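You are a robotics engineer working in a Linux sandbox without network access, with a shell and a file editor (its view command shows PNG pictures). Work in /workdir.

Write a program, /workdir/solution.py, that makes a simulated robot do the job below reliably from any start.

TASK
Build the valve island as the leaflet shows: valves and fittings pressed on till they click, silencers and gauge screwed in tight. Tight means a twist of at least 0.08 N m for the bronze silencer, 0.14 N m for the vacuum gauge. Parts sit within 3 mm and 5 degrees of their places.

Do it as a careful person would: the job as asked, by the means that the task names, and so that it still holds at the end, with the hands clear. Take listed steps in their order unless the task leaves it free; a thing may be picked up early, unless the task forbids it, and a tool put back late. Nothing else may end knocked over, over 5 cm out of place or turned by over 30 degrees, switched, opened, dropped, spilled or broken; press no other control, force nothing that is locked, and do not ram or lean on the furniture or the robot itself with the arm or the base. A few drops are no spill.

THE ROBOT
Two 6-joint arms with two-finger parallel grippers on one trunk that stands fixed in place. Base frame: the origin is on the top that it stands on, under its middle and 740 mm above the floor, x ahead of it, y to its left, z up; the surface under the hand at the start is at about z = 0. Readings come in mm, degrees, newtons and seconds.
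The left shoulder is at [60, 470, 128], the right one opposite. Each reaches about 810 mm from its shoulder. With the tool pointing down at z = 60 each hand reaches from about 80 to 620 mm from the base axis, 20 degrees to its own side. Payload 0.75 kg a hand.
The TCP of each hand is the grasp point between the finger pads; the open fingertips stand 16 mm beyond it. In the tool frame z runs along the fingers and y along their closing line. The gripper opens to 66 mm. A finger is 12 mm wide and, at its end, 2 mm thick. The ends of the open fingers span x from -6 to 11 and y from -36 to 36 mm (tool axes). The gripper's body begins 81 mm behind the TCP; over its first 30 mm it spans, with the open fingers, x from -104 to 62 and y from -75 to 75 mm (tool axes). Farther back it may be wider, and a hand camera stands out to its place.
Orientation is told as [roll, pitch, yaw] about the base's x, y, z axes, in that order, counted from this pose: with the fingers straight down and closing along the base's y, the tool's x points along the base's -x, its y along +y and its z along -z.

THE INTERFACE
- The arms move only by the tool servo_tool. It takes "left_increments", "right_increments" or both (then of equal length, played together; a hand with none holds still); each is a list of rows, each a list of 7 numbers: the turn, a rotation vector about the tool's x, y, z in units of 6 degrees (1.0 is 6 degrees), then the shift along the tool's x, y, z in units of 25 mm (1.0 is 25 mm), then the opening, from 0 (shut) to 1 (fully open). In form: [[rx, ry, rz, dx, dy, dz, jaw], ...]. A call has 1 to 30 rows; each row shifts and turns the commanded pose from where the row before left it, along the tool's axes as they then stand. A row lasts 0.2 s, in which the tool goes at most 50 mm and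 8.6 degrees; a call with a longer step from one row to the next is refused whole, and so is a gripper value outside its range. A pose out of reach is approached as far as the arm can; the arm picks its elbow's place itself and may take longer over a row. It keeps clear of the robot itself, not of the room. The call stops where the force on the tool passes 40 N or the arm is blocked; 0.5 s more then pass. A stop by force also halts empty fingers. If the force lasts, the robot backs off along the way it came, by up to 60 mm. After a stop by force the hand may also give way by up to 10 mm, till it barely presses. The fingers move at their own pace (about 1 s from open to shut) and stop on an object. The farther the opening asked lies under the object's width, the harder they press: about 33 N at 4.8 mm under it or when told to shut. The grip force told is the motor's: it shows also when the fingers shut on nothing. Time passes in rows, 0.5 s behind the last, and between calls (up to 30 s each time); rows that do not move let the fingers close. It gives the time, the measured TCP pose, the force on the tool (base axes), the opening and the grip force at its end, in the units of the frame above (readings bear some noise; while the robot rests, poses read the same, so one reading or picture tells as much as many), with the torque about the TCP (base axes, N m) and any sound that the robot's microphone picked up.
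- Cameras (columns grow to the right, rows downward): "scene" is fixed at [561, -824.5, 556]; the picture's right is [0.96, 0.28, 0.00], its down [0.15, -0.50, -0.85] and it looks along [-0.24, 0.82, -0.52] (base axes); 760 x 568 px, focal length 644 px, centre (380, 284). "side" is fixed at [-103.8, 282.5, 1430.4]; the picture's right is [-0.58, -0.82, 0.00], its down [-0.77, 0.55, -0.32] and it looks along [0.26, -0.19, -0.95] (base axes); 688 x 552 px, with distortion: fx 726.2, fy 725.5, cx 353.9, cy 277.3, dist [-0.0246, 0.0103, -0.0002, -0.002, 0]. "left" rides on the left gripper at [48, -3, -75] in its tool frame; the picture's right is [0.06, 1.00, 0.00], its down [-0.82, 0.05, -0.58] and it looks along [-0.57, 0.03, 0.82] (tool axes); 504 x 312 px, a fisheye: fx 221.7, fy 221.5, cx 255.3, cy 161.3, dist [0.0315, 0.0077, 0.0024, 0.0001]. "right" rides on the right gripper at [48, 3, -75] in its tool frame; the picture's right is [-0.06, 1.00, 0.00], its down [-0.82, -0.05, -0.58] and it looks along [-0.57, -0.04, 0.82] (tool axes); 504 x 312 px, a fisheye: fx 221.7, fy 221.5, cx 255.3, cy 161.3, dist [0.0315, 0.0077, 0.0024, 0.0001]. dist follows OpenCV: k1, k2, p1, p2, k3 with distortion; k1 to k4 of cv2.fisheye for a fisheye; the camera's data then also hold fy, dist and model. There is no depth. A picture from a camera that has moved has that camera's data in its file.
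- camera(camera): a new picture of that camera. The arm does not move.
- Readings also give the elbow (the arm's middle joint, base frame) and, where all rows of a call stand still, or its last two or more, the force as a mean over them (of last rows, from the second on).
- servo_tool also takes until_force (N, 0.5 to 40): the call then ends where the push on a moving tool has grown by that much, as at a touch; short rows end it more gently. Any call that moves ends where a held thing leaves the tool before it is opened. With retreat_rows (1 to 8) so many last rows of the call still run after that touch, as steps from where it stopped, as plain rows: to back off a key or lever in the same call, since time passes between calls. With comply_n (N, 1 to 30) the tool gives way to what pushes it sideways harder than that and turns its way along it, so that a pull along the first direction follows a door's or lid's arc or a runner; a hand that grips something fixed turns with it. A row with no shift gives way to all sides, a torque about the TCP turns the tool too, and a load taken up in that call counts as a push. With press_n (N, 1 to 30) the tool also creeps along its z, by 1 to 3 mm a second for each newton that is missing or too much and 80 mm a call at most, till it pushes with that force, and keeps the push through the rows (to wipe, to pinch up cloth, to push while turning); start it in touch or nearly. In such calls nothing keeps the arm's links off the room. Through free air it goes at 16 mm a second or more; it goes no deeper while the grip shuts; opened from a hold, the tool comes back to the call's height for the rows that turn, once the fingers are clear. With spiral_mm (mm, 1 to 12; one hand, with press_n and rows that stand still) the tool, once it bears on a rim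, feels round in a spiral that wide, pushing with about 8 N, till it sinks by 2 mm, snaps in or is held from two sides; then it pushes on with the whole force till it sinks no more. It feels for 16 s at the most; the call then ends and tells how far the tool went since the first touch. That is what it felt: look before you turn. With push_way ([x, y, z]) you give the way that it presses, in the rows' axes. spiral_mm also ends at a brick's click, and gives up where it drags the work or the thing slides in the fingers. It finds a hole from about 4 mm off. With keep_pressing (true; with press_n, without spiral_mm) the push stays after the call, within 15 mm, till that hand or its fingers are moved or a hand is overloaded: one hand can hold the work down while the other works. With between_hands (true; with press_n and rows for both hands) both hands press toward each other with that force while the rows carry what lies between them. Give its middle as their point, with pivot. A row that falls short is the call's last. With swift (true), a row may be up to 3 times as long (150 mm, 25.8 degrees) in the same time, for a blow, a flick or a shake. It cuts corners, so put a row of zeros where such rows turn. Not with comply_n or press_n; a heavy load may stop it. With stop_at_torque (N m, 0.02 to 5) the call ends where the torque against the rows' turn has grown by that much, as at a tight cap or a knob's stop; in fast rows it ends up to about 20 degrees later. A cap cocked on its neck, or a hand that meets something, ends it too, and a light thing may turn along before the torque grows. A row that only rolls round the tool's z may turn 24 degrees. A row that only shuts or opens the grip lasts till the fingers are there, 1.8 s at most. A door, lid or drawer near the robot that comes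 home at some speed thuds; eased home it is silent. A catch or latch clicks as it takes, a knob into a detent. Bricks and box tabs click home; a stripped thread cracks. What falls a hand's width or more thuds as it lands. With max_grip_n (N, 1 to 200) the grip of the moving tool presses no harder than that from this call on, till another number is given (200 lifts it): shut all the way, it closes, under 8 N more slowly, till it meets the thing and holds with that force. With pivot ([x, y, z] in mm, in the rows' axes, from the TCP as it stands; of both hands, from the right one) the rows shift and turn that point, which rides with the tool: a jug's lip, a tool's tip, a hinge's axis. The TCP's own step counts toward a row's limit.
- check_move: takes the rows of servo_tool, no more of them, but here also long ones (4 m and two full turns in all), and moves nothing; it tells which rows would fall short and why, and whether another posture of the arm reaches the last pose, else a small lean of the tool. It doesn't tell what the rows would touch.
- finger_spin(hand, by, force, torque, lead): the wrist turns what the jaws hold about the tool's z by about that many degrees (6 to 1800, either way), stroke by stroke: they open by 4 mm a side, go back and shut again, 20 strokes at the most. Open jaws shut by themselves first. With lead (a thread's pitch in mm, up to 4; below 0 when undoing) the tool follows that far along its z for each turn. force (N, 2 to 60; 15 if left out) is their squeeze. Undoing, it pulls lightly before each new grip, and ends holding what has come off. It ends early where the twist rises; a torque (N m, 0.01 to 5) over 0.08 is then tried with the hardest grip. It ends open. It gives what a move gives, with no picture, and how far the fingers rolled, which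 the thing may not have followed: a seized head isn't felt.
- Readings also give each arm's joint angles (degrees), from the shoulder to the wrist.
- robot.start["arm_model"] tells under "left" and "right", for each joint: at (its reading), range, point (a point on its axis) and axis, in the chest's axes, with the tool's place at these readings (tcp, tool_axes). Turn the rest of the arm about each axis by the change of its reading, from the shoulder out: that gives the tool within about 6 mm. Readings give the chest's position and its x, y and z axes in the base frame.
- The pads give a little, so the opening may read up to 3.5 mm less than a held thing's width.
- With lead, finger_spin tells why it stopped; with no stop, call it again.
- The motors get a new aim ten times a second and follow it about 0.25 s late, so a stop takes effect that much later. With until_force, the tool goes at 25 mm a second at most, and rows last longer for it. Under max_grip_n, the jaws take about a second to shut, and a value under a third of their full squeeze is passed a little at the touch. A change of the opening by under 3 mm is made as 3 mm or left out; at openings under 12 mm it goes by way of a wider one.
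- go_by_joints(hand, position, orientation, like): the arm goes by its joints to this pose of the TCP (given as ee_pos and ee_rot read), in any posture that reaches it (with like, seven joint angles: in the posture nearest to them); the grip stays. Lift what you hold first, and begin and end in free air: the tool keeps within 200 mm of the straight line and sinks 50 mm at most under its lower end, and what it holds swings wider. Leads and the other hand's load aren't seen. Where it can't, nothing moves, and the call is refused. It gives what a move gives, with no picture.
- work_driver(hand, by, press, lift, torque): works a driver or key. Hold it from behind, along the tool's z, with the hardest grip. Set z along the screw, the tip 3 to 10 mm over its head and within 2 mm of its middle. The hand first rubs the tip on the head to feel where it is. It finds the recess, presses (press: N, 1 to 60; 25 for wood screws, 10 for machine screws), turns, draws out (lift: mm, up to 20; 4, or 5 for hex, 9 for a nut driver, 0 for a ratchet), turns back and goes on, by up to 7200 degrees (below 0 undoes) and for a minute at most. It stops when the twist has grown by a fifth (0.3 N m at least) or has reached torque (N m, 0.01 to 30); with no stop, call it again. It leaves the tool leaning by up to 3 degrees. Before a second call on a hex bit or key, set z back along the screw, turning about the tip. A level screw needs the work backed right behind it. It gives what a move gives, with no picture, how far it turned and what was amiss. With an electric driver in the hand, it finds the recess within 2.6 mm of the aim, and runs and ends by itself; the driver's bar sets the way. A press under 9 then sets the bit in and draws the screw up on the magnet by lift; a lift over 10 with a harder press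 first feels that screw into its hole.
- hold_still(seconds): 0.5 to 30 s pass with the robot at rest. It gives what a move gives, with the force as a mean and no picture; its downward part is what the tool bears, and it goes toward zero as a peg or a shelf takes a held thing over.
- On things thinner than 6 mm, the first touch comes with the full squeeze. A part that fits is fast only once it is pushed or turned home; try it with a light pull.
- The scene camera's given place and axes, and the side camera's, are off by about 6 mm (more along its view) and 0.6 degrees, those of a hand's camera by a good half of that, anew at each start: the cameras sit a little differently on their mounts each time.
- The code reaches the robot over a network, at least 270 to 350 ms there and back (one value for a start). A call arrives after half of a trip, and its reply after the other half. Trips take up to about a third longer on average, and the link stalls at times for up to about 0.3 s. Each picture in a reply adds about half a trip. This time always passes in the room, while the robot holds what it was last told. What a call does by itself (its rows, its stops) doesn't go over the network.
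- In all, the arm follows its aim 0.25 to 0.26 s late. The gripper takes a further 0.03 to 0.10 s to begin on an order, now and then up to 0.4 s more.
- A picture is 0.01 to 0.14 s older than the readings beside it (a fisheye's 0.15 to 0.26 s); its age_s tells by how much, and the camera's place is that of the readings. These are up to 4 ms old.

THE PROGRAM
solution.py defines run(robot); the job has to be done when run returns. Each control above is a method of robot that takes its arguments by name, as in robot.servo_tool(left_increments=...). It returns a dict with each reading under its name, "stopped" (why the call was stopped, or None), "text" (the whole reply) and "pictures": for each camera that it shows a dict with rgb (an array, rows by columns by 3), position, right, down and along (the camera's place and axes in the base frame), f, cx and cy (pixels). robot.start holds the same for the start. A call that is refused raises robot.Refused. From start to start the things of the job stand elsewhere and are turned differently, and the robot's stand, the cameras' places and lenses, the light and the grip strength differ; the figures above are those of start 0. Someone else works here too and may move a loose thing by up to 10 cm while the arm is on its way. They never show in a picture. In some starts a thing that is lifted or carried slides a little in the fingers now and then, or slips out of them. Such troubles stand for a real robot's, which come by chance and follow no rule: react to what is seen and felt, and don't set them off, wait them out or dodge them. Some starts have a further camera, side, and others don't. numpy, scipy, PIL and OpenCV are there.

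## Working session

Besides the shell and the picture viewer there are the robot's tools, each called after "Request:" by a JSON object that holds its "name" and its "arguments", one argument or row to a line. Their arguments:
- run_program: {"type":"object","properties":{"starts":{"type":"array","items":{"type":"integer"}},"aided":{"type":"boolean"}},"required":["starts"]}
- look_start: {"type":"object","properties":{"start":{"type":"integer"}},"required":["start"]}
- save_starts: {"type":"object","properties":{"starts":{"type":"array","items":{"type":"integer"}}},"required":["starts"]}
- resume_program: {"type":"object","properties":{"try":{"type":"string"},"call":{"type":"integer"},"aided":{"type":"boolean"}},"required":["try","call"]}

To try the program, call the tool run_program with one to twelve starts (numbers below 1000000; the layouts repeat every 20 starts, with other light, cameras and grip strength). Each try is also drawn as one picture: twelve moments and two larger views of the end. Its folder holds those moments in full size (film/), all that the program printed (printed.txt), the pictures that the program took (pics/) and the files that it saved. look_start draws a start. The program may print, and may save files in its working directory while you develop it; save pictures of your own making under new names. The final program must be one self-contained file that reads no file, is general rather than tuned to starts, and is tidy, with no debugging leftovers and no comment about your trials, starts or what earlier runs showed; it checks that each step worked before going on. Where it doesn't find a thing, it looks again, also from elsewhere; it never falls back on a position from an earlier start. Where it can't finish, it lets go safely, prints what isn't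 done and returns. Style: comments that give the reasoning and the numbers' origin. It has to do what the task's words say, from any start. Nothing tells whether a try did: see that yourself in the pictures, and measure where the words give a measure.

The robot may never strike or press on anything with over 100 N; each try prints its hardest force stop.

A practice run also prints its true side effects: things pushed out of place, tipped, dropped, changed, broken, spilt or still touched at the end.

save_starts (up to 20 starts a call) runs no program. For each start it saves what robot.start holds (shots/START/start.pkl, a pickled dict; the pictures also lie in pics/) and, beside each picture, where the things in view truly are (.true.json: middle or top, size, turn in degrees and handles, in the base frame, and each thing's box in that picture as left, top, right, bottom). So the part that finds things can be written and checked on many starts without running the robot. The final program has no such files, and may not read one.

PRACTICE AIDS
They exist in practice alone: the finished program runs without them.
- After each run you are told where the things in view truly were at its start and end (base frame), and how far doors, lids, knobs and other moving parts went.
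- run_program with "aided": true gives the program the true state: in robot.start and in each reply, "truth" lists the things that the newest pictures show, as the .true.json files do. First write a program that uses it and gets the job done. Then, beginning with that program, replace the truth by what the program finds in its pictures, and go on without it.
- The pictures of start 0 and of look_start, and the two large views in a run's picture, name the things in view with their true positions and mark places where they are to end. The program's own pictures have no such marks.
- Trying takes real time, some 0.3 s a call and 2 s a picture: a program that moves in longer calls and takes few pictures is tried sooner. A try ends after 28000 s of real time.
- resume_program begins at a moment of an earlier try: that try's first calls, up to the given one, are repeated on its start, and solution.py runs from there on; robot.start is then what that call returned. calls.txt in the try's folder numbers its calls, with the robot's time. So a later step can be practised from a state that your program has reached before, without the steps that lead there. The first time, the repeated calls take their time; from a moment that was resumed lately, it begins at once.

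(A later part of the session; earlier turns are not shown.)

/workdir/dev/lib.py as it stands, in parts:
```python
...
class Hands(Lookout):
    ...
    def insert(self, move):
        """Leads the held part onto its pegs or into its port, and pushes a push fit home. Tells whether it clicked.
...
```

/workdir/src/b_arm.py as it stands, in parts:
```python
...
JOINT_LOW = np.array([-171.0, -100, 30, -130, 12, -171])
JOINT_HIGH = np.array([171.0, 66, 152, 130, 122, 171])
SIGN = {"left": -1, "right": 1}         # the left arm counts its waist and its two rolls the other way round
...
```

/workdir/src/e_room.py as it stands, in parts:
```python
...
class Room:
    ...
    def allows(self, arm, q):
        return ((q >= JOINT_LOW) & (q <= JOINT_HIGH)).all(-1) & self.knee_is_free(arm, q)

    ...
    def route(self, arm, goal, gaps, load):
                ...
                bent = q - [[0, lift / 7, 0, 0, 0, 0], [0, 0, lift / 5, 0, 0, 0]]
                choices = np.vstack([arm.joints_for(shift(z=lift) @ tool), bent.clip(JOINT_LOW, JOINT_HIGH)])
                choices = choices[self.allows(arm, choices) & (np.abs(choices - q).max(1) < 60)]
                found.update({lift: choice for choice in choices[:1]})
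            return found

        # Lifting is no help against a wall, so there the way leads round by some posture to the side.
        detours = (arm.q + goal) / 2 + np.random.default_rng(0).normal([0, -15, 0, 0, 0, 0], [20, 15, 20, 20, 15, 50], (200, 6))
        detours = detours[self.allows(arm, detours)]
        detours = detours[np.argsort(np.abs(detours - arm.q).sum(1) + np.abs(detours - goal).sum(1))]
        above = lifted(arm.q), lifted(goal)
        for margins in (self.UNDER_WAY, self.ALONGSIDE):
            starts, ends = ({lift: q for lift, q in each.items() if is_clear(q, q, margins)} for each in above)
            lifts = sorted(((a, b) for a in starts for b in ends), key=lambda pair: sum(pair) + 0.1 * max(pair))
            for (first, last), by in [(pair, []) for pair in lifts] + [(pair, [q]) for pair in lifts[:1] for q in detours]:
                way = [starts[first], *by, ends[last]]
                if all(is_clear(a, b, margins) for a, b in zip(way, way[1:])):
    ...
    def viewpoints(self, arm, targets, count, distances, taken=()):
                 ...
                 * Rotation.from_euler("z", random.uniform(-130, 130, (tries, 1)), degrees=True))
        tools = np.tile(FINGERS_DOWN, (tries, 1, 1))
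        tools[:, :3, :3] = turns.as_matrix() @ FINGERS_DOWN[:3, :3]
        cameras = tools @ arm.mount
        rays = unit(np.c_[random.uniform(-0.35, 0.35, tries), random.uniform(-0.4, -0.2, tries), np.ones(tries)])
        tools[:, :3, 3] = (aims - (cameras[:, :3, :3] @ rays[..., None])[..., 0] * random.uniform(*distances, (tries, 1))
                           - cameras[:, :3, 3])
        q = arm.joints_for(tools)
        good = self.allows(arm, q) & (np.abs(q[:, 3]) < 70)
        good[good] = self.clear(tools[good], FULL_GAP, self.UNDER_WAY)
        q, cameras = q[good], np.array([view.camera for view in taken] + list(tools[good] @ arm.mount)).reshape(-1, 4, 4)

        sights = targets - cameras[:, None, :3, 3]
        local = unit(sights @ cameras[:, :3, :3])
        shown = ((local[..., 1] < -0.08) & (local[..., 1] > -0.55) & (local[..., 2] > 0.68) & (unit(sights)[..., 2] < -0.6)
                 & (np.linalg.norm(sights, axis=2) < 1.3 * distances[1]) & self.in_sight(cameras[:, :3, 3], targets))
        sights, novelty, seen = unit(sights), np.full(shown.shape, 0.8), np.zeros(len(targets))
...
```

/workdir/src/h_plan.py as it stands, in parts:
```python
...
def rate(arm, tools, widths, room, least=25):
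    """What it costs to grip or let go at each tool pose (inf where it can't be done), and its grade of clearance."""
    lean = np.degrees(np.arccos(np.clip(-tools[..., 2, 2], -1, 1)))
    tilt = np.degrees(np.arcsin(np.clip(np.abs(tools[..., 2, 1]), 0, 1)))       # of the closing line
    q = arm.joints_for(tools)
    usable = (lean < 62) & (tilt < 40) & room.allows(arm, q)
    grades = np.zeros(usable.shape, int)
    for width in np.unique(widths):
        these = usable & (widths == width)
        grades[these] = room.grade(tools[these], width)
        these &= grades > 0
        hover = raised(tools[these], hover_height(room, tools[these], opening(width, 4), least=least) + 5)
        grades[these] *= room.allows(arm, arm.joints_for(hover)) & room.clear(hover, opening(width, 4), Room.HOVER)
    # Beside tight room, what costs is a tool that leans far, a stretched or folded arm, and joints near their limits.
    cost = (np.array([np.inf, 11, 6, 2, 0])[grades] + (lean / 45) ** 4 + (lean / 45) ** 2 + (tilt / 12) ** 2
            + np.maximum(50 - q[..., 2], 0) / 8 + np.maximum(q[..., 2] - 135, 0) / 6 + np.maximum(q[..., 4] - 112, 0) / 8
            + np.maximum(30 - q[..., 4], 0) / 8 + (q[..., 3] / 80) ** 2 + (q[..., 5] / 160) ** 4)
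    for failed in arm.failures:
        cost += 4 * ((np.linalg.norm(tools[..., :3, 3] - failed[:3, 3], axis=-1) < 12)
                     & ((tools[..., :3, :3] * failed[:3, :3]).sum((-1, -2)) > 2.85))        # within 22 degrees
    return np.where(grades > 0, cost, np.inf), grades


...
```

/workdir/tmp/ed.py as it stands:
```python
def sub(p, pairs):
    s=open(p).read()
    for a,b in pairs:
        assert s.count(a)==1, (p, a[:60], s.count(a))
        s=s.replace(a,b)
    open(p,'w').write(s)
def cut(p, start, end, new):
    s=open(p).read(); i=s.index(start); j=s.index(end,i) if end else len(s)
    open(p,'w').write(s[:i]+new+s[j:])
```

```bash
cd /workdir; python - <<'E'
import sys; sys.path.insert(0,'tmp')
from ed import *
sub('src/b_arm.py',[("JOINT_HIGH = np.array([171.0, 66, 152, 130, 122, 171])","JOINT_HIGH = np.array([171.0, 66, 160, 130, 122, 171])\nFOLDED = 150        # with the elbow bent farther, the hand may meet the arm's own foot")])
sub('src/e_room.py',[("detours = detours[self.allows(arm, detours)]","detours = detours[self.allows(arm, detours) & (detours[:, 2] < FOLDED)]"),
 ("good = self.allows(arm, q) & (np.abs(q[:, 3]) < 70)","good = self.allows(arm, q) & (q[:, 2] < FOLDED) & (np.abs(q[:, 3]) < 70)")])
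sub('src/h_plan.py',[("""            + np.maximum(50 - q[..., 2], 0) / 8 + np.maximum(q[..., 2] - 135, 0) / 6 + np.maximum(q[..., 4] - 112, 0) / 8
            + np.maximum(30 - q[..., 4], 0) / 8 + (q[..., 3] / 80) ** 2 + (q[..., 5] / 160) ** 4)""",
"""            + np.maximum(50 - q[..., 2], 0) / 8 + np.maximum(q[..., 2] - 135, 0) / 6 + np.maximum(q[..., 2] - FOLDED, 0)
            + np.maximum(q[..., 4] - 112, 0) / 8 + np.maximum(30 - q[..., 4], 0) / 8 + (q[..., 3] / 80) ** 2 + (q[..., 5] / 160) ** 4)""")])
E
cat > dev/e20.py <<'E'
ONLY={(0,0),(1,0),(2,0),(3,0),(3,1),(4,0)}; CAP[0]=1150
E
./build.sh dev/dbg.py dev/states.py dev/e20.py; python tmp/plan.py 22 32 | grep -v route | cut -c1-300
```

```text
22 71s v0R 10(40/50) v1R 13(40/50) v2R 13(40/50) v3R 17(40/50) f0L 10(36/50) f1L 10(42/50) f2L 13(38/50) f3L* 28(21/20) f3L 12(40/50) s0R* 21(15/0) s0L 12(40/50) s1R* 30(7/10) s1L 12(40/50) g0R 5(8/10)
32 51s v0R 17(52/40) v1R 14(32/50) v2R 17(23/60) v3R* 18(10/10) v3R 11(40/50) f0L 9(37/50) f1L 10(43/40) f2L 14(37/60) f3L* 16(1/0) f3L 10(40/50) s0R 12(42/50) s1R* 37(8/10) s1L 10(40/50) g0R 5(17/20)
```

Request:
{"name": "run_program", "arguments": {
  "starts": [22,32,0,4,9,21,23,25,26,33,34,37],
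  "aided": true
}}

```text
start 22: the program ran to its end; ended at 789 s after 433 calls; force stops 0; side effects: none; picture: runs/020_start22/film.png
truly, at the start (base frame, mm): manifold block middle [359.0, -10.0, 25.0], turned -79.0 degrees; valve seal middle [430.0, 383.0, 18.0], turned -90.0 degrees; valve seal middle [430.0, 327.0, 18.0], turned -90.0 degrees; valve seal middle [430.0, 271.0, 18.0], turned -90.0 degrees; valve seal middle [430.0, 215.0, 18.0], turned -90.0 degrees; solenoid valve middle [392.0, -239.0, 19.0], turned -169.0 degrees; push-in fitting middle [542.0, 329.0, 8.0], turned 153.0 degrees; solenoid valve middle [244.0, -316.0, 19.0], turned 125.0 degrees; push-in fitting middle [225.0, 144.0, 8.0], turned 157.0 degrees; solenoid valve middle [363.0, -365.0, 19.0], turned -101.0 degrees; push-in fitting middle [289.0, 449.0, 8.0], turned -69.0 degrees; solenoid valve middle [537.0, -341.0, 11.0], turned -106.0 degrees; push-in fitting middle [347.0, 391.0, 16.0], turned -64.0 degrees; bronze silencer middle [226.0, -433.0, 10.0], turned 12.0 degrees; bronze silencer middle [331.0, -455.0, 10.0], turned -86.0 degrees; vacuum gauge middle [274.0, -368.0, 29.0], turned -100.0 degrees
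truly, at the end (base frame, mm): manifold block middle [359.0, -10.0, 25.0], turned -79.0 degrees; valve seal middle [430.0, 383.0, 18.0], turned -90.0 degrees; valve seal middle [430.0, 327.0, 18.0], turned -90.0 degrees; valve seal middle [430.0, 271.0, 18.0], turned -90.0 degrees; valve seal middle [388.0, -71.0, 37.0], turned -79.0 degrees; solenoid valve middle [393.0, -239.0, 19.0], turned -169.0 degrees; push-in fitting middle [542.0, 329.0, 8.0], turned 153.0 degrees; solenoid valve middle [365.0, 58.0, 67.0], turned -79.0 degrees; push-in fitting middle [225.0, 144.0, 8.0], turned 157.0 degrees; solenoid valve middle [365.0, -365.0, 19.0], turned -90.0 degrees; push-in fitting middle [289.0, 449.0, 8.0], turned -69.0 degrees; solenoid valve middle [537.0, -341.0, 11.0], turned -106.0 degrees; push-in fitting middle [335.0, -82.0, 41.0], turned 179.0 degrees; bronze silencer middle [308.0, 104.0, 50.0], turned -168.0 degrees; bronze silencer middle [363.0, 115.0, 50.0], turned -131.0 degrees; vacuum gauge middle [381.0, -130.0, 48.0], turned -96.0 degrees

start 32: the program ran to its end; ended at 746 s after 393 calls; force stops 0; side effects: none; picture: runs/020_start32/film.png
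truly, at the start (base frame, mm): manifold block middle [395.0, -56.0, 25.0], turned -83.0 degrees; valve seal middle [409.0, 340.0, 18.0], turned -88.0 degrees; valve seal middle [411.0, 284.0, 18.0], turned -88.0 degrees; valve seal middle [413.0, 228.0, 18.0], turned -88.0 degrees; valve seal middle [416.0, 172.0, 18.0], turned -88.0 degrees; solenoid valve middle [373.0, -472.0, 19.0], turned -176.0 degrees; push-in fitting middle [485.0, 347.0, 10.0], turned -37.0 degrees; solenoid valve middle [377.0, -308.0, 19.0], turned 68.0 degrees; push-in fitting middle [245.0, 181.0, 16.0], turned 103.0 degrees; solenoid valve middle [459.0, -483.0, 19.0], turned -86.0 degrees; push-in fitting middle [247.0, 243.0, 16.0], turned 97.0 degrees; solenoid valve middle [224.0, -351.0, 18.0], turned -176.0 degrees; push-in fitting middle [468.0, 155.0, 16.0], turned 127.0 degrees; bronze silencer middle [482.0, -309.0, 18.0], turned -42.0 degrees; bronze silencer middle [225.0, -485.0, 10.0], turned 21.0 degrees; vacuum gauge middle [221.0, -280.0, 19.0], turned -141.0 degrees
truly, at the end (base frame, mm): manifold block middle [395.0, -56.0, 25.0], turned -83.0 degrees; valve seal middle [421.0, -119.0, 37.0], turned 97.0 degrees; valve seal middle [411.0, 283.0, 18.0], turned -87.0 degrees; valve seal middle [413.0, 227.0, 18.0], turned -87.0 degrees; valve seal middle [416.0, 171.0, 18.0], turned -87.0 degrees; solenoid valve middle [374.0, -471.0, 19.0], turned -179.0 degrees; push-in fitting middle [485.0, 347.0, 10.0], turned -36.0 degrees; solenoid valve middle [378.0, -307.0, 19.0], turned 77.0 degrees; push-in fitting middle [367.0, -126.0, 41.0], turned 138.0 degrees; solenoid valve middle [405.0, 11.0, 66.0], turned -83.0 degrees; push-in fitting middle [246.0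, 245.0, 16.0], turned 102.0 degrees; solenoid valve middle [225.0, -351.0, 18.0], turned -175.0 degrees; push-in fitting middle [467.0, 157.0, 16.0], turned 118.0 degrees; bronze silencer middle [407.0, 68.0, 50.0], turned 82.0 degrees; bronze silencer middle [352.0, 62.0, 50.0], turned 130.0 degrees; vacuum gauge middle [410.0, -177.0, 48.0], turned -110.0 degrees

start 0: the program ran to its end; ended at 756 s after 402 calls; force stops 0; side effects: none; picture: runs/020_start0/film.png
truly, at the start (base frame, mm): manifold block middle [401.0, 42.0, 25.0], turned -88.0 degrees; valve seal middle [430.0, 433.0, 18.0], turned -90.0 degrees; valve seal middle [430.0, 377.0, 18.0], turned -90.0 degrees; valve seal middle [430.0, 321.0, 18.0], turned -90.0 degrees; valve seal middle [430.0, 265.0, 18.0], turned -90.0 degrees; solenoid valve middle [386.0, -184.0, 19.0], turned 108.0 degrees; push-in fitting middle [524.0, 449.0, 8.0], turned -91.0 degrees; solenoid valve middle [509.0, -233.0, 18.0], turned 0.0 degrees; push-in fitting middle [483.0, 252.0, 16.0], turned 174.0 degrees; solenoid valve middle [255.0, -334.0, 19.0], turned 99.0 degrees; push-in fitting middle [486.0, 345.0, 16.0], turned -112.0 degrees; solenoid valve middle [216.0, -250.0, 15.0], turned 180.0 degrees; push-in fitting middle [258.0, 304.0, 16.0], turned -142.0 degrees; bronze silencer middle [240.0, -172.0, 18.0], turned 76.0 degrees; bronze silencer middle [304.0, -169.0, 18.0], turned 170.0 degrees; vacuum gauge middle [532.0, -374.0, 21.0], turned 90.0 degrees
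truly, at the end (base frame, mm): manifold block middle [401.0, 42.0, 25.0], turned -88.0 degrees; valve seal middle [430.0, 433.0, 18.0], turned -90.0 degrees; valve seal middle [430.0, 377.0, 18.0], turned -90.0 degrees; valve seal middle [430.0, 321.0, 18.0], turned -90.0 degrees; valve seal middle [422.0, -23.0, 37.0], turned -89.0 degrees; solenoid valve middle [386.0, -184.0, 19.0], turned 99.0 degrees; push-in fitting middle [368.0, -25.0, 41.0], turned -161.0 degrees; solenoid valve middle [509.0, -233.0, 18.0], turned 0.0 degrees; push-in fitting middle [482.0, 255.0, 16.0], turned 102.0 degrees; solenoid valve middle [417.0, 107.0, 66.0], turned -88.0 degrees; push-in fitting middle [483.0, 345.0, 16.0], turned 176.0 degrees; solenoid valve middle [216.0, -250.0, 15.0], turned 180.0 degrees; push-in fitting middle [259.0, 302.0, 16.0], turned -51.0 degrees; bronze silencer middle [368.0, 163.0, 50.0], turned 137.0 degrees; bronze silencer middle [424.0, 165.0, 50.0], turned -28.0 degrees; vacuum gauge middle [406.0, -80.0, 48.0], turned 31.0 degrees

start 4: the program ran to its end; ended at 812 s after 417 calls; force stops 0; side effects: none; picture: runs/020_start4/film.png
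truly, at the start (base frame, mm): manifold block middle [403.0, -11.0, 25.0], turned -90.0 degrees; valve seal middle [427.0, 383.0, 18.0], turned -95.0 degrees; valve seal middle [421.0, 327.0, 18.0], turned -95.0 degrees; valve seal middle [416.0, 272.0, 18.0], turned -95.0 degrees; valve seal middle [411.0, 216.0, 18.0], turned -95.0 degrees; solenoid valve middle [486.0, -416.0, 17.0], turned 0.0 degrees; push-in fitting middle [478.0, 374.0, 16.0], turned 120.0 degrees; solenoid valve middle [249.0, -248.0, 19.0], turned 5.0 degrees; push-in fitting middle [228.0, 131.0, 8.0], turned -69.0 degrees; solenoid valve middle [396.0, -411.0, 19.0], turned -90.0 degrees; push-in fitting middle [226.0, 203.0, 16.0], turned -48.0 degrees; solenoid valve middle [379.0, -242.0, 19.0], turned 61.0 degrees; push-in fitting middle [473.0, 228.0, 16.0], turned 156.0 degrees; bronze silencer middle [231.0, -357.0, 18.0], turned 111.0 degrees; bronze silencer middle [235.0, -304.0, 18.0], turned -108.0 degrees; vacuum gauge middle [314.0, -372.0, 29.0], turned -56.0 degrees
truly, at the end (base frame, mm): manifold block middle [403.0, -11.0, 25.0], turned -90.0 degrees; valve seal middle [427.0, 381.0, 18.0], turned -96.0 degrees; valve seal middle [420.0, -77.0, 37.0], turned 89.0 degrees; valve seal middle [416.0, 270.0, 18.0], turned -96.0 degrees; valve seal middle [410.0, 214.0, 18.0], turned -96.0 degrees; solenoid valve middle [486.0, -416.0, 17.0], turned 0.0 degrees; push-in fitting middle [366.0, -77.0, 41.0], turned 54.0 degrees; solenoid valve middle [422.0, 53.0, 66.0], turned -90.0 degrees; push-in fitting middle [228.0, 131.0, 8.0], turned -69.0 degrees; solenoid valve middle [396.0, -411.0, 19.0], turned -78.0 degrees; push-in fitting middle [225.0, 202.0, 16.0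], turned -53.0 degrees; solenoid valve middle [379.0, -242.0, 19.0], turned 47.0 degrees; push-in fitting middle [472.0, 226.0, 16.0], turned 155.0 degrees; bronze silencer middle [432.0, 111.0, 50.0], turned -31.0 degrees; bronze silencer middle [376.0, 111.0, 50.0], turned 123.0 degrees; vacuum gauge middle [402.0, -133.0, 48.0], turned -50.0 degrees

start 9: the program ran to its end; ended at 1154 s after 596 calls; force stops 0; side effects: none; picture: runs/020_start9/film.png
truly, at the start (base frame, mm): manifold block middle [368.0, 100.0, 25.0], turned -89.0 degrees; valve seal middle [430.0, 483.0, 18.0], turned -90.0 degrees; valve seal middle [430.0, 427.0, 18.0], turned -90.0 degrees; valve seal middle [430.0, 371.0, 18.0], turned -90.0 degrees; valve seal middle [430.0, 315.0, 18.0], turned -90.0 degrees; solenoid valve middle [412.0, -115.0, 19.0], turned -3.0 degrees; push-in fitting middle [403.0, 541.0, 8.0], turned -145.0 degrees; solenoid valve middle [414.0, -194.0, 35.0], turned -90.0 degrees; push-in fitting middle [232.0, 322.0, 10.0], turned -174.0 degrees; solenoid valve middle [203.0, -240.0, 16.0], turned 180.0 degrees; push-in fitting middle [276.0, 410.0, 16.0], turned 144.0 degrees; solenoid valve middle [427.0, -336.0, 19.0], turned -64.0 degrees; push-in fitting middle [484.0, 156.0, 8.0], turned 59.0 degrees; bronze silencer middle [492.0, -206.0, 16.0], turned 127.0 degrees; bronze silencer middle [504.0, -339.0, 10.0], turned -49.0 degrees; vacuum gauge middle [283.0, -137.0, 29.0], turned -131.0 degrees
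truly, at the end (base frame, mm): manifold block middle [349.0, 65.0, 25.0], turned -97.0 degrees; valve seal middle [430.0, 483.0, 18.0], turned -90.0 degrees; valve seal middle [358.0, -3.0, 37.0], turned -97.0 degrees; valve seal middle [430.0, 371.0, 18.0], turned -90.0 degrees; valve seal middle [430.0, 315.0, 18.0], turned -90.0 degrees; solenoid valve middle [412.0, -128.0, 19.0], turned -12.0 degrees; push-in fitting middle [403.0, 541.0, 8.0], turned -145.0 degrees; solenoid valve middle [376.0, 128.0, 66.0], turned -98.0 degrees; push-in fitting middle [232.0, 322.0, 10.0], turned -180.0 degrees; solenoid valve middle [203.0, -247.0, 16.0], turned 180.0 degrees; push-in fitting middle [305.0, 4.0, 41.0], turned 34.0 degrees; solenoid valve middle [426.0, -348.0, 19.0], turned -60.0 degrees; push-in fitting middle [484.0, 156.0, 8.0], turned 59.0 degrees; bronze silencer middle [392.0, 182.0, 50.0], turned -107.0 degrees; bronze silencer middle [337.0, 189.0, 50.0], turned 140.0 degrees; vacuum gauge middle [334.0, -56.0, 48.0], turned -164.0 degrees

start 21: the program ran to its end; ended at 1046 s after 536 calls; force stops 0; side effects: none; picture: runs/020_start21/film.png
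truly, at the start (base frame, mm): manifold block middle [417.0, 74.0, 25.0], turned -91.0 degrees; valve seal middle [414.0, 491.0, 18.0], turned -87.0 degrees; valve seal middle [418.0, 435.0, 18.0], turned -87.0 degrees; valve seal middle [421.0, 379.0, 18.0], turned -87.0 degrees; valve seal middle [425.0, 323.0, 18.0], turned -87.0 degrees; solenoid valve middle [487.0, -238.0, 19.0], turned 62.0 degrees; push-in fitting middle [239.0, 319.0, 16.0], turned 80.0 degrees; solenoid valve middle [532.0, -348.0, 14.0], turned -17.0 degrees; push-in fitting middle [275.0, 422.0, 16.0], turned 30.0 degrees; solenoid valve middle [240.0, -346.0, 19.0], turned -90.0 degrees; push-in fitting middle [278.0, 488.0, 16.0], turned 9.0 degrees; solenoid valve middle [492.0, -167.0, 19.0], turned 2.0 degrees; push-in fitting middle [354.0, 333.0, 16.0], turned -163.0 degrees; bronze silencer middle [289.0, -214.0, 18.0], turned -17.0 degrees; bronze silencer middle [214.0, -184.0, 10.0], turned 166.0 degrees; vacuum gauge middle [417.0, -322.0, 29.0], turned 1.0 degrees
truly, at the end (base frame, mm): manifold block middle [418.0, 74.0, 25.0], turned -91.0 degrees; valve seal middle [414.0, 491.0, 18.0], turned -87.0 degrees; valve seal middle [418.0, 435.0, 18.0], turned -87.0 degrees; valve seal middle [421.0, 379.0, 18.0], turned -87.0 degrees; valve seal middle [435.0, 8.0, 37.0], turned -91.0 degrees; solenoid valve middle [487.0, -238.0, 19.0], turned 61.0 degrees; push-in fitting middle [238.0, 319.0, 16.0], turned 86.0 degrees; solenoid valve middle [532.0, -348.0, 14.0], turned -17.0 degrees; push-in fitting middle [275.0, 422.0, 16.0], turned 30.0 degrees; solenoid valve middle [437.0, 140.0, 66.0], turned -91.0 degrees; push-in fitting middle [278.0, 488.0, 16.0],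 turned 9.0 degrees; solenoid valve middle [492.0, -167.0, 19.0], turned 3.0 degrees; push-in fitting middle [380.0, 8.0, 41.0], turned -171.0 degrees; bronze silencer middle [392.0, 196.0, 50.0], turned 133.0 degrees; bronze silencer middle [448.0, 195.0, 50.0], turned 104.0 degrees; vacuum gauge middle [415.0, -48.0, 48.0], turned 155.0 degrees

start 23: the program ran to its end; ended at 898 s after 465 calls; force stops 0; side effects: none; picture: runs/020_start23/film.png
truly, at the start (base frame, mm): manifold block middle [367.0, -7.0, 25.0], turned -84.0 degrees; valve seal middle [430.0, 383.0, 18.0], turned -90.0 degrees; valve seal middle [430.0, 327.0, 18.0], turned -90.0 degrees; valve seal middle [430.0, 271.0, 18.0], turned -90.0 degrees; valve seal middle [430.0, 215.0, 18.0], turned -90.0 degrees; solenoid valve middle [218.0, -358.0, 17.0], turned -179.0 degrees; push-in fitting middle [338.0, 201.0, 16.0], turned 96.0 degrees; solenoid valve middle [430.0, -351.0, 19.0], turned 46.0 degrees; push-in fitting middle [248.0, 171.0, 10.0], turned -114.0 degrees; solenoid valve middle [515.0, -327.0, 15.0], turned 1.0 degrees; push-in fitting middle [296.0, 447.0, 8.0], turned 80.0 degrees; solenoid valve middle [214.0, -263.0, 17.0], turned -179.0 degrees; push-in fitting middle [237.0, 443.0, 8.0], turned -49.0 degrees; bronze silencer middle [376.0, -431.0, 18.0], turned 85.0 degrees; bronze silencer middle [425.0, -232.0, 18.0], turned -23.0 degrees; vacuum gauge middle [520.0, -422.0, 21.0], turned -136.0 degrees
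truly, at the end (base frame, mm): manifold block middle [367.0, -7.0, 25.0], turned -84.0 degrees; valve seal middle [430.0, 383.0, 18.0], turned -90.0 degrees; valve seal middle [430.0, 327.0, 18.0], turned -90.0 degrees; valve seal middle [430.0, 271.0, 18.0], turned -90.0 degrees; valve seal middle [392.0, -70.0, 37.0], turned -82.0 degrees; solenoid valve middle [217.0, -358.0, 17.0], turned -179.0 degrees; push-in fitting middle [338.0, -77.0, 41.0], turned 154.0 degrees; solenoid valve middle [418.0, -292.0, 19.0], turned 44.0 degrees; push-in fitting middle [248.0, 171.0, 10.0], turned -117.0 degrees; solenoid valve middle [515.0, -327.0, 15.0], turned 1.0 degrees; push-in fitting middle [296.0, 447.0, 8.0], turned 80.0 degrees; solenoid valve middle [378.0, 59.0, 66.0], turned -84.0 degrees; push-in fitting middle [237.0, 443.0, 8.0], turned -49.0 degrees; bronze silencer middle [326.0, 111.0, 50.0], turned 112.0 degrees; bronze silencer middle [381.0, 117.0, 50.0], turned 111.0 degrees; vacuum gauge middle [380.0, -128.0, 48.0], turned -113.0 degrees

start 25: the program ran to its end; ended at 895 s after 453 calls; force stops 0; side effects: none; picture: runs/020_start25/film.png
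truly, at the start (base frame, mm): manifold block middle [390.0, -12.0, 25.0], turned -90.0 degrees; valve seal middle [430.0, 383.0, 18.0], turned -90.0 degrees; valve seal middle [430.0, 327.0, 18.0], turned -90.0 degrees; valve seal middle [430.0, 271.0, 18.0], turned -90.0 degrees; valve seal middle [430.0, 215.0, 18.0], turned -90.0 degrees; solenoid valve middle [213.0, -320.0, 18.0], turned -175.0 degrees; push-in fitting middle [420.0, 441.0, 8.0], turned 95.0 degrees; solenoid valve middle [488.0, -282.0, 16.0], turned 5.0 degrees; push-in fitting middle [454.0, 157.0, 8.0], turned -83.0 degrees; solenoid valve middle [521.0, -361.0, 14.0], turned -1.0 degrees; push-in fitting middle [482.0, 58.0, 8.0], turned 162.0 degrees; solenoid valve middle [375.0, -275.0, 19.0], turned -3.0 degrees; push-in fitting middle [518.0, 263.0, 8.0], turned 60.0 degrees; bronze silencer middle [226.0, -264.0, 18.0], turned 51.0 degrees; bronze silencer middle [215.0, -423.0, 10.0], turned 11.0 degrees; vacuum gauge middle [499.0, -425.0, 21.0], turned 103.0 degrees
truly, at the end (base frame, mm): manifold block middle [390.0, -12.0, 25.0], turned -90.0 degrees; valve seal middle [430.0, 383.0, 18.0], turned -90.0 degrees; valve seal middle [430.0, 327.0, 18.0], turned -90.0 degrees; valve seal middle [407.0, -78.0, 37.0], turned -90.0 degrees; valve seal middle [430.0, 215.0, 18.0], turned -90.0 degrees; solenoid valve middle [213.0, -320.0, 18.0], turned -175.0 degrees; push-in fitting middle [354.0, -78.0, 41.0], turned 174.0 degrees; solenoid valve middle [489.0, -282.0, 16.0], turned 5.0 degrees; push-in fitting middle [454.0, 157.0, 8.0], turned -83.0 degrees; solenoid valve middle [522.0, -361.0, 11.0], turned -63.0 degrees; push-in fitting middle [482.0, 58.0, 8.0],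 turned 162.0 degrees; solenoid valve middle [409.0, 53.0, 66.0], turned -90.0 degrees; push-in fitting middle [518.0, 263.0, 8.0], turned 60.0 degrees; bronze silencer middle [418.0, 110.0, 50.0], turned -33.0 degrees; bronze silencer middle [362.0, 110.0, 50.0], turned 106.0 degrees; vacuum gauge middle [390.0, -134.0, 48.0], turned 73.0 degrees

start 26: the program ran to its end; ended at 1151 s after 591 calls; force stops 1, the hardest at 43 N; side effects: none; picture: runs/020_start26/film.png
truly, at the start (base frame, mm): manifold block middle [401.0, -15.0, 25.0], turned -91.0 degrees; valve seal middle [427.0, 392.0, 18.0], turned -92.0 degrees; valve seal middle [425.0, 336.0, 18.0], turned -92.0 degrees; valve seal middle [424.0, 280.0, 18.0], turned -92.0 degrees; valve seal middle [422.0, 224.0, 18.0], turned -92.0 degrees; solenoid valve middle [346.0, -366.0, 19.0], turned 86.0 degrees; push-in fitting middle [508.0, 399.0, 8.0], turned 21.0 degrees; solenoid valve middle [450.0, -305.0, 19.0], turned 73.0 degrees; push-in fitting middle [477.0, 273.0, 16.0], turned 115.0 degrees; solenoid valve middle [595.0, -359.0, 11.0], turned 77.0 degrees; push-in fitting middle [221.0, 354.0, 8.0], turned -177.0 degrees; solenoid valve middle [202.0, -335.0, 15.0], turned 176.0 degrees; push-in fitting middle [477.0, 181.0, 14.0], turned -70.0 degrees; bronze silencer middle [237.0, -283.0, 18.0], turned -49.0 degrees; bronze silencer middle [346.0, -466.0, 10.0], turned -71.0 degrees; vacuum gauge middle [324.0, -218.0, 29.0], turned 101.0 degrees
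truly, at the end (base frame, mm): manifold block middle [404.0, -11.0, 25.0], turned -90.0 degrees; valve seal middle [427.0, 392.0, 18.0], turned -92.0 degrees; valve seal middle [425.0, 336.0, 18.0], turned -92.0 degrees; valve seal middle [424.0, 280.0, 18.0], turned -92.0 degrees; valve seal middle [422.0, -77.0, 37.0], turned 89.0 degrees; solenoid valve middle [421.0, 55.0, 66.0], turned -90.0 degrees; push-in fitting middle [508.0, 399.0, 8.0], turned 21.0 degrees; solenoid valve middle [450.0, -305.0, 19.0], turned 67.0 degrees; push-in fitting middle [476.0, 275.0, 16.0], turned 116.0 degrees; solenoid valve middle [595.0, -359.0, 11.0], turned 77.0 degrees; push-in fitting middle [221.0, 354.0, 8.0], turned -177.0 degrees; solenoid valve middle [202.0, -335.0, 15.0], turned 176.0 degrees; push-in fitting middle [368.0, -77.0, 41.0], turned 135.0 degrees; bronze silencer middle [431.0, 111.0, 50.0], turned -11.0 degrees; bronze silencer middle [375.0, 111.0, 50.0], turned -110.0 degrees; vacuum gauge middle [404.0, -133.0, 48.0], turned -66.0 degrees

start 33: the program ran to its end; ended at 743 s after 391 calls; force stops 0; side effects: none; picture: runs/020_start33/film.png
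truly, at the start (base frame, mm): manifold block middle [410.0, -23.0, 25.0], turned -89.0 degrees; valve seal middle [415.0, 388.0, 18.0], turned -87.0 degrees; valve seal middle [418.0, 332.0, 18.0], turned -87.0 degrees; valve seal middle [421.0, 276.0, 18.0], turned -87.0 degrees; valve seal middle [423.0, 220.0, 18.0], turned -87.0 degrees; solenoid valve middle [498.0, -285.0, 19.0], turned -7.0 degrees; push-in fitting middle [352.0, 221.0, 16.0], turned 32.0 degrees; solenoid valve middle [370.0, -289.0, 19.0], turned -136.0 degrees; push-in fitting middle [430.0, 177.0, 10.0], turned -89.0 degrees; solenoid valve middle [278.0, -240.0, 19.0], turned 96.0 degrees; push-in fitting middle [476.0, 372.0, 16.0], turned -142.0 degrees; solenoid valve middle [270.0, -312.0, 19.0], turned -117.0 degrees; push-in fitting middle [194.0, 284.0, 8.0], turned -39.0 degrees; bronze silencer middle [373.0, -454.0, 14.0], turned 145.0 degrees; bronze silencer middle [535.0, -391.0, 10.0], turned -8.0 degrees; vacuum gauge middle [224.0, -401.0, 21.0], turned -52.0 degrees
truly, at the end (base frame, mm): manifold block middle [409.0, -23.0, 25.0], turned -89.0 degrees; valve seal middle [415.0, 388.0, 18.0], turned -87.0 degrees; valve seal middle [418.0, 332.0, 18.0], turned -87.0 degrees; valve seal middle [429.0, -88.0, 37.0], turned 89.0 degrees; valve seal middle [423.0, 220.0, 18.0], turned -87.0 degrees; solenoid valve middle [498.0, -285.0, 19.0], turned -7.0 degrees; push-in fitting middle [352.0, 221.0, 16.0], turned 32.0 degrees; solenoid valve middle [427.0, 43.0, 66.0], turned -89.0 degrees; push-in fitting middle [430.0, 177.0, 10.0], turned -89.0 degrees; solenoid valve middle [278.0, -240.0, 19.0], turned 96.0 degrees; push-in fitting middle [476.0, 372.0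, 16.0], turned -142.0 degrees; solenoid valve middle [270.0, -312.0, 19.0], turned -117.0 degrees; push-in fitting middle [375.0, -90.0, 41.0], turned 137.0 degrees; bronze silencer middle [435.0, 100.0, 50.0], turned 104.0 degrees; bronze silencer middle [379.0, 99.0, 50.0], turned -58.0 degrees; vacuum gauge middle [412.0, -145.0, 48.0], turned -88.0 degrees

start 34: the program ran to its end; ended at 911 s after 479 calls; force stops 0; side effects: none; picture: runs/020_start34/film.png
truly, at the start (base frame, mm): manifold block middle [358.0, 32.0, 25.0], turned -82.0 degrees; valve seal middle [408.0, 450.0, 18.0], turned -85.0 degrees; valve seal middle [412.0, 394.0, 18.0], turned -85.0 degrees; valve seal middle [417.0, 338.0, 18.0], turned -85.0 degrees; valve seal middle [421.0, 282.0, 18.0], turned -85.0 degrees; solenoid valve middle [372.0, -190.0, 19.0], turned 67.0 degrees; push-in fitting middle [273.0, 385.0, 16.0], turned 104.0 degrees; solenoid valve middle [637.0, -334.0, 11.0], turned -174.0 degrees; push-in fitting middle [466.0, 378.0, 16.0], turned 179.0 degrees; solenoid valve middle [523.0, -234.0, 16.0], turned 0.0 degrees; push-in fitting middle [342.0, 299.0, 16.0], turned 25.0 degrees; solenoid valve middle [231.0, -247.0, 18.0], turned 180.0 degrees; push-in fitting middle [362.0, 264.0, 16.0], turned -116.0 degrees; bronze silencer middle [310.0, -237.0, 18.0], turned 80.0 degrees; bronze silencer middle [483.0, -421.0, 10.0], turned -84.0 degrees; vacuum gauge middle [381.0, -352.0, 29.0], turned -84.0 degrees
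truly, at the end (base frame, mm): manifold block middle [357.0, 32.0, 25.0], turned -82.0 degrees; valve seal middle [408.0, 450.0, 18.0], turned -85.0 degrees; valve seal middle [412.0, 394.0, 18.0], turned -85.0 degrees; valve seal middle [417.0, 338.0, 18.0], turned -85.0 degrees; valve seal middle [385.0, -31.0, 37.0], turned -81.0 degrees; solenoid valve middle [372.0, -190.0, 19.0], turned 61.0 degrees; push-in fitting middle [276.0, 385.0, 16.0], turned 10.0 degrees; solenoid valve middle [637.0, -334.0, 11.0], turned -174.0 degrees; push-in fitting middle [331.0, -39.0, 41.0], turned 174.0 degrees; solenoid valve middle [523.0, -234.0, 16.0], turned 0.0 degrees; push-in fitting middle [341.0, 302.0, 16.0], turned 100.0 degrees; solenoid valve middle [366.0, 100.0, 66.0], turned -82.0 degrees; push-in fitting middle [364.0, 264.0, 16.0], turned -20.0 degrees; bronze silencer middle [368.0, 157.0, 50.0], turned -66.0 degrees; bronze silencer middle [312.0, 149.0, 50.0], turned -37.0 degrees; vacuum gauge middle [375.0, -89.0, 48.0], turned -121.0 degrees

start 37: the program ran to its end; ended at 762 s after 412 calls; force stops 0; side effects: none; picture: runs/020_start37/film.png
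truly, at the start (base frame, mm): manifold block middle [368.0, 95.0, 25.0], turned -95.0 degrees; valve seal middle [420.0, 497.0, 18.0], turned -91.0 degrees; valve seal middle [419.0, 441.0, 18.0], turned -91.0 degrees; valve seal middle [417.0, 385.0, 18.0], turned -91.0 degrees; valve seal middle [416.0, 329.0, 18.0], turned -91.0 degrees; solenoid valve middle [507.0, -231.0, 18.0], turned 0.0 degrees; push-in fitting middle [465.0, 329.0, 16.0], turned 71.0 degrees; solenoid valve middle [439.0, -327.0, 19.0], turned -56.0 degrees; push-in fitting middle [496.0, 455.0, 10.0], turned -4.0 degrees; solenoid valve middle [408.0, -199.0, 19.0], turned 150.0 degrees; push-in fitting middle [319.0, 349.0, 16.0], turned 67.0 degrees; solenoid valve middle [335.0, -257.0, 19.0], turned -47.0 degrees; push-in fitting middle [505.0, 346.0, 8.0], turned -37.0 degrees; bronze silencer middle [399.0, -97.0, 16.0], turned 13.0 degrees; bronze silencer middle [265.0, -157.0, 18.0], turned -118.0 degrees; vacuum gauge middle [262.0, -335.0, 29.0], turned 27.0 degrees
truly, at the end (base frame, mm): manifold block middle [368.0, 95.0, 25.0], turned -95.0 degrees; valve seal middle [420.0, 497.0, 18.0], turned -91.0 degrees; valve seal middle [419.0, 441.0, 18.0], turned -91.0 degrees; valve seal middle [380.0, 28.0, 37.0], turned -95.0 degrees; valve seal middle [416.0, 329.0, 18.0], turned -91.0 degrees; solenoid valve middle [508.0, -231.0, 18.0], turned 0.0 degrees; push-in fitting middle [326.0, 33.0, 41.0], turned -112.0 degrees; solenoid valve middle [439.0, -327.0, 19.0], turned -55.0 degrees; push-in fitting middle [496.0, 455.0, 10.0], turned -4.0 degrees; solenoid valve middle [392.0, 158.0, 66.0], turned -95.0 degrees; push-in fitting middle [322.0, 349.0, 16.0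], turned 14.0 degrees; solenoid valve middle [335.0, -257.0, 19.0], turned -46.0 degrees; push-in fitting middle [505.0, 346.0, 8.0], turned -37.0 degrees; bronze silencer middle [350.0, 219.0, 50.0], turned 161.0 degrees; bronze silencer middle [406.0, 215.0, 50.0], turned -36.0 degrees; vacuum gauge middle [358.0, -26.0, 48.0], turned 61.0 degrees
```

```bash
cd /workdir; for d in runs/020_*; do echo "== $d"; grep -E "Trouble|STOP|Giving|Not done|Error|block wide|follow block|gone|escape|no click|cpu" $d/printed.txt | cut -c1-220; done
```

```text
== runs/020_start0
cpu 58.763100592 clock 755.8
== runs/020_start21
Trouble: the arm can't come near.
    follow block 0.71 [ 0.35 -0.41  0.08  0.19  0.2   0.19]
Trouble: a vacuum gauge is not made out in the hand.
Trouble: a vacuum gauge is not made out in the hand.
Trouble: a vacuum gauge is still in the hand.
    follow block 0.79 [ 0.68  0.21  0.02  0.63 -0.42 -0.17]
cpu 87.18300688 clock 1045.4
== runs/020_start22
Trouble: a bronze silencer is not where it was.
cpu 70.589491383 clock 788.4
== runs/020_start23
   STOP ['clock: 105.6', 'stopped in row 2 (right hand): the held thing left the tool; the commanded pose is now the measured one'] [0.7 0.6 1. ]
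Trouble: the arm was stopped.
    follow block 0.8 [ 0.26 -0.06 -0.05 -0.18  0.28  0.07]
cpu 70.352634761 clock 898.1
== runs/020_start25
cpu 81.90649986 clock 894.7
== runs/020_start26
Trouble: the fingers met something beside a bronze silencer.
Trouble: the fingers met something beside a bronze silencer.
Trouble: a vacuum gauge is not where it was.
    follow block 0.73 [-0.04 -1.54 -0.41  0.48  0.04 -0.12]
    gone vacuum gauge [ 310.95 -267.63   54.1 ] -0.15
   STOP stopped in row 14 (right hand): the force on the tool passed its limit at 43 N (the readings are from after the stop); the commanded pose is now the measured one
Trouble: the wrist was stopped.
    follow block 0.71 [-4.18  2.16 -0.2   0.06  0.09  0.65]
    if self.reply['clock'] > CAP[0]: raise SystemError('time cap')
SystemError: time cap
cpu 111.944641317 clock 1150.8
== runs/020_start32
cpu 64.683751596 clock 745.9
== runs/020_start33
cpu 57.825671616 clock 743.2
== runs/020_start34
Trouble: the fingers met something beside a bronze silencer.
cpu 75.541203966 clock 910.9
== runs/020_start37
cpu 55.611269411 clock 761.4
== runs/020_start4
    no click [ 2.25  0.3   2.84  0.28  5.32 -0.56]
cpu 70.287497323 clock 811.5
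== runs/020_start9
Trouble: a bronze silencer is not where it was.
    gone bronze silencer [ 474.28 -203.26   -9.49] 0.04
Trouble: a vacuum gauge does not get tight.
    follow block 0.68 [ 12.24 -25.46   0.12  -0.17   0.04  -9.83]
   STOP stopped in row 9 (right hand): the held thing left the tool; the commanded pose is now the measured one
Trouble: a vacuum gauge does not get tight.
    follow block 0.67 [21.03 -4.8  -0.12 -0.16 -0.01 -2.72]
   STOP stopped in row 14 (right hand): the held thing left the tool; the commanded pose is now the measured one
Trouble: a vacuum gauge does not get tight.
    if self.reply['clock'] > CAP[0]: raise SystemError('time cap')
SystemError: time cap
cpu 125.434714134 clock 1153.2
```

```bash
cd /workdir; grep -n "" runs/020_start9/printed.txt | sed -n '/MOVE vacuum/,$p' | cut -c1-200 | head -120
```

```text
173:MOVE vacuum gauge 0 right seat cost 5.0 42 54 leans [0. 0.] t 795.4
174:    hover 1.13 0.4
175:      funnel [-0.02 -0.31 -0.55] [-0.19  0.07 -0.11]
176:    down [-0.26  0.53  0.1 ] [-0.1  0.1  1.6]
177:    shut 40.6 42 [-0.48  0.57 -0.67]
178:    in hand 1.07 [-0.02  0.1   0.  ] tilt 0.9 40.6
179:    in hand 1.12 [0.02 0.04 0.06] tilt 0.0 40.6
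180:    block 0.82 [-0.25  0.28 -0.01 -0.04  0.   -0.02]
181:      funnel [ 0.53 -0.03  2.66] [-0.25 -0.15  0.2 ]
182:    lower [0.39 0.6  8.44] [1.4 0.7 0.2] set()
183:    lower [-0.05  0.37  3.41] [1.4 0.3 7.5] set()
184:    lower [0.02 0.56 3.42] [ 1.2  1.3 11.6] set()
185:    lower [0.2  0.66 3.43] [ 1.9  1.1 14.1] set()
186:    block 0.85 [-0.12  0.38  0.17 -0.01  0.02 -0.05]
187:    on seat vacuum gauge 1 1.13 [ 0.16 -0.08  3.51 -0.84 -0.19 29.97]
188:  [call 433 pic 76]
189:    block 0.85 [-0.16  0.25  0.33  0.06  0.09  0.  ]
190:      funnel [-0.14  0.02 -1.17] [ 0.15 -0.13 -0.01]
191:SCREW vacuum gauge right 320 [-0.16  0.01  1.13] t 856.1
192:    stroke 41.0 -0.01 [ 0.29 -0.51 -2.49] [-0.1 -1.4  3.8] set() back -0.01 [ 0.91 -0.27 -1.85]
193:    stroke 41.0 0.03 [ 0.3   0.04 -2.41] [2.1 3.4 0.3] set() back -0.01 [ 0.29  0.16 -2.36]
194:    stroke 41.3 0.05 [ 0.12  0.26 -2.76] [2.8 3.7 0.1] set() back 0.01 [ 0.48  0.48 -2.62]
195:    stroke 40.6 0.17 [ 1.13 -7.01 -3.07] [ -7.3 -12.9   1.3] set() back 0.03 [ 1.48 -6.17 -1.73]
196:      tighten -0.03 set()
197:      tighten 0.02 set()
198:      tighten 0.02 set()
199:Trouble: a vacuum gauge does not get tight.
200:    follow block 0.68 [ 12.24 -25.46   0.12  -0.17   0.04  -9.83]
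201:  [call 495 pic 86]
202:    block 0.85 [ 0.05  0.08  0.15  0.02 -0.07  0.06]
203:    on seat vacuum gauge 2 1.1 [-0.18 -0.01  0.59 -0.91  0.46 58.09]
204:  [call 499 pic 88]
205:    block 0.87 [-0.19 -0.1  -0.04 -0.04  0.    0.09]
206:      funnel [ 0.66  0.72 -0.07] [0.39 0.1  0.11]
207:SCREW vacuum gauge right 320 [-0.63  0.72  2.15] t 991.0
208:   STOP stopped in row 9 (right hand): the held thing left the tool; the commanded pose is now the measured one
209:    stroke 27.3 inf [-4.3  16.47  2.28] [ 0.1 -0.6 -0.1] set() back 0.01 [-4.93 19.64  9.87]
210:      tighten 0.02 set()
211:      tighten 0.01 set()
212:      tighten -0.02 set()
213:Trouble: a vacuum gauge does not get tight.
214:    follow block 0.67 [21.03 -4.8  -0.12 -0.16 -0.01 -2.72]
215:  [call 552 pic 100]
216:    block 0.88 [ 0.01  0.01  0.06 -0.07 -0.05 -0.1 ]
217:    on seat vacuum gauge 2 1.06 [ 0.08 -0.01  0.56 -0.68  0.05 88.99]
218:  [call 556 pic 102]
219:    block 0.82 [-0.29  0.01  0.02 -0.02  0.01  0.13]
220:      funnel [-0.07  0.45  0.66] [-0.18  0.18  0.04]
221:SCREW vacuum gauge right 320 [-0.08  0.23  0.53] t 1096.1
222:   STOP stopped in row 14 (right hand): the held thing left the tool; the commanded pose is now the measured one
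223:    stroke 19.5 inf [-5.   15.44 -1.34] [ 1.8 -0.4 -2.7] set() back 1.02 [-23.02  14.09   6.18]
224:      tighten -1.00 set()
225:      tighten -1.00 set()
226:      tighten -1.03 set()
227:Trouble: a vacuum gauge does not get tight.
228:olution.py", line 1729, in review
229:    views = self.look_at(np.vstack([places, centre * [1, 1, 0]]) + [0, 0, 15], 3, (180, 240))
230:  File "solution.py", line 1503, in look_at
231:    room.travel(arm, q, gaps[number % len(gaps)])
232:    ~~~~~~~~~~~^^^^^^^^^^^^^^^^^^^^^^^^^^^^^^^^^^
233:  File "solution.py", line 970, in travel
234:    done = arm.swing(rise + cross + descend, rest=1)
235:  File "solution.py", line 289, in swing
236:    return self.follow(path, **options)
237:           ~~~~~~~~~~~^^^^^^^^^^^^^^^^^
238:  File "solution.py", line 264, in follow
239:    done = self.play(commands, rest, **options)
240:  File "solution.py", line 239, in play
241:    reply = self.call("servo_tool", **{self.side + "_increments": chunk}, **options)
242:  File "solution.py", line 2229, in call
243:    if self.reply['clock'] > CAP[0]: raise SystemError('time cap')
244:                                     ^^^^^^^^^^^^^^^^^^^^^^^^^^^^^
245:SystemError: time cap
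246:
247:cpu 125.434714134 clock 1153.2
248:                                                                                                                                                                                                    
```

```bash
cd /workdir; grep -n "" runs/020_start26/printed.txt | sed -n '/a vacuum gauge is not where/,$p' | cut -c1-200 | head -90
```

```text
193:Trouble: a vacuum gauge is not where it was.
194:    follow block 0.73 [-0.04 -1.54 -0.41  0.48  0.04 -0.12]
195:    gone vacuum gauge [ 310.95 -267.63   54.1 ] -0.15
196:  spotted vacuum gauge [ 329.92 -309.13   29.23] 0.77
197:  [call 481 pic 94]
198:    examine vacuum gauge 0.87 [ 330.3  -309.41   29.05] 1.0
199:      near right tray 0.76 [ 0.23  1.84 -0.26]
200:MOVE vacuum gauge 0 right seat cost 10.7 42 54 leans [41. 50.] t 942.1
201:    hover 0.98 0.5
202:      funnel [ 0.28 -0.02 -0.06] [-0.47  0.35 -0.02]
203:    down [-1.5  -1.91  1.13] [0.3 0.5 2.8]
204:    shut 42.9 42 [-1.89 -1.81  0.33]
205:    in hand 0.73 [-0.76 -0.34 -0.5 ] tilt 1.6 42.9
206:    in hand 0.7 [ 0.08 -0.17  1.03] tilt 1.6 42.8
207:    block 0.79 [-1.22 -0.32  0.01 -0.    0.01 -0.02]
208:      funnel [ 0.59 -0.66  0.38] [-0.11 -0.86 -0.04]
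209:    lower [ 0.14 -0.61  7.66] [-0.6 -1.5  4.5] set()
210:    lower [0.47 0.16 6.88] [-0.6 -1.6  7.6] set()
211:    lower [0.84 0.89 6.47] [-1.6  0.9 10.7] set()
212:    seek 1014.4 ['ch: [-0.9, -0.3, -6.0]'] True
213:    after seek [0.68 0.93 0.87] [ 0.  -2.  -2.5]
214:    block 0.86 [-1.22 -0.39 -0.08 -0.04  0.01 -0.01]
215:    on seat vacuum gauge 1 1.09 [-0.12  0.2   3.52 -0.29  0.08 32.  ]
216:  [call 521 pic 101]
217:    block 0.74 [-1.36 -0.18  0.16  0.04  0.07  0.03]
218:      funnel [0.08 0.34 0.16] [-0.07  0.54  0.3 ]
219:SCREW vacuum gauge right 320 [ 0.34  0.15 -0.07] t 1035.5
220:    stroke 41.2 0.06 [ 0.03 -0.07 -4.62] [2.2 2.7 1.5] set() back 0.01 [ 0.75 -0.5  -3.89]
221:    stroke 41.2 0.07 [ 0.36  0.26 -3.07] [2.1 0.5 0.1] set() back -0.04 [ 0.78  0.2  -2.11]
222:      tighten 0.08 set()
223:      tighten 0.08 set()
224:      tighten 0.07 set()
225:      tighten 0.02 set()
226:    stroke 41.2 0.05 [ 0.92  0.9  -2.46] [ 2.1  1.  -0.3] set() back 0.00 [ 1.35  1.04 -1.4 ]
227:   STOP stopped in row 14 (right hand): the force on the tool passed its limit at 43 N (the readings are from after the stop); the commanded pose is now the measured one
228:Trouble: the wrist was stopped.
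229:    follow block 0.71 [-4.18  2.16 -0.2   0.06  0.09  0.65]
230:  [call 582 pic 111]
231:    block 0.77 [ 0.18 -0.22  0.18 -0.14 -0.13  0.09]
232:    on seat vacuum gauge 2 1.04 [-0.4   0.44  0.29  0.41  0.05 64.93]
233:  [call 586 pic 113]
234:    block 0.75 [-0.23  0.13  0.16  0.06  0.08  0.18]
235:ble
236:    self.screw(part)
237:    ~~~~~~~~~~^^^^^^
238:  File "solution.py", line 2113, in screw
239:    arm.funnel(raised(tool, 15), -UP, np.zeros(3))
240:    ~~~~~~~~~~^^^^^^^^^^^^^^^^^^^^^^^^^^^^^^^^^^^^
241:  File "solution.py", line 327, in funnel
242:    if not self.nudge(goal + slant * share - apply(self.tool, point)):
243:           ~~~~~~~~~~^^^^^^^^^^^^^^^^^^^^^^^^^^^^^^^^^^^^^^^^^^^^^^^^
244:  File "solution.py", line 299, in nudge
245:    return self.play([self.command + turn * (i + 1) / rows for i in range(rows)])
246:           ~~~~~~~~~^^^^^^^^^^^^^^^^^^^^^^^^^^^^^^^^^^^^^^^^^^^^^^^^^^^^^^^^^^^^^
247:  File "solution.py", line 239, in play
248:    reply = self.call("servo_tool", **{self.side + "_increments": chunk}, **options)
249:  File "solution.py", line 2229, in call
250:    if self.reply['clock'] > CAP[0]: raise SystemError('time cap')
251:                                     ^^^^^^^^^^^^^^^^^^^^^^^^^^^^^
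252:SystemError: time cap
253:
254:cpu 111.944641317 clock 1150.8
255:                                                                                                                                                                                                    
```

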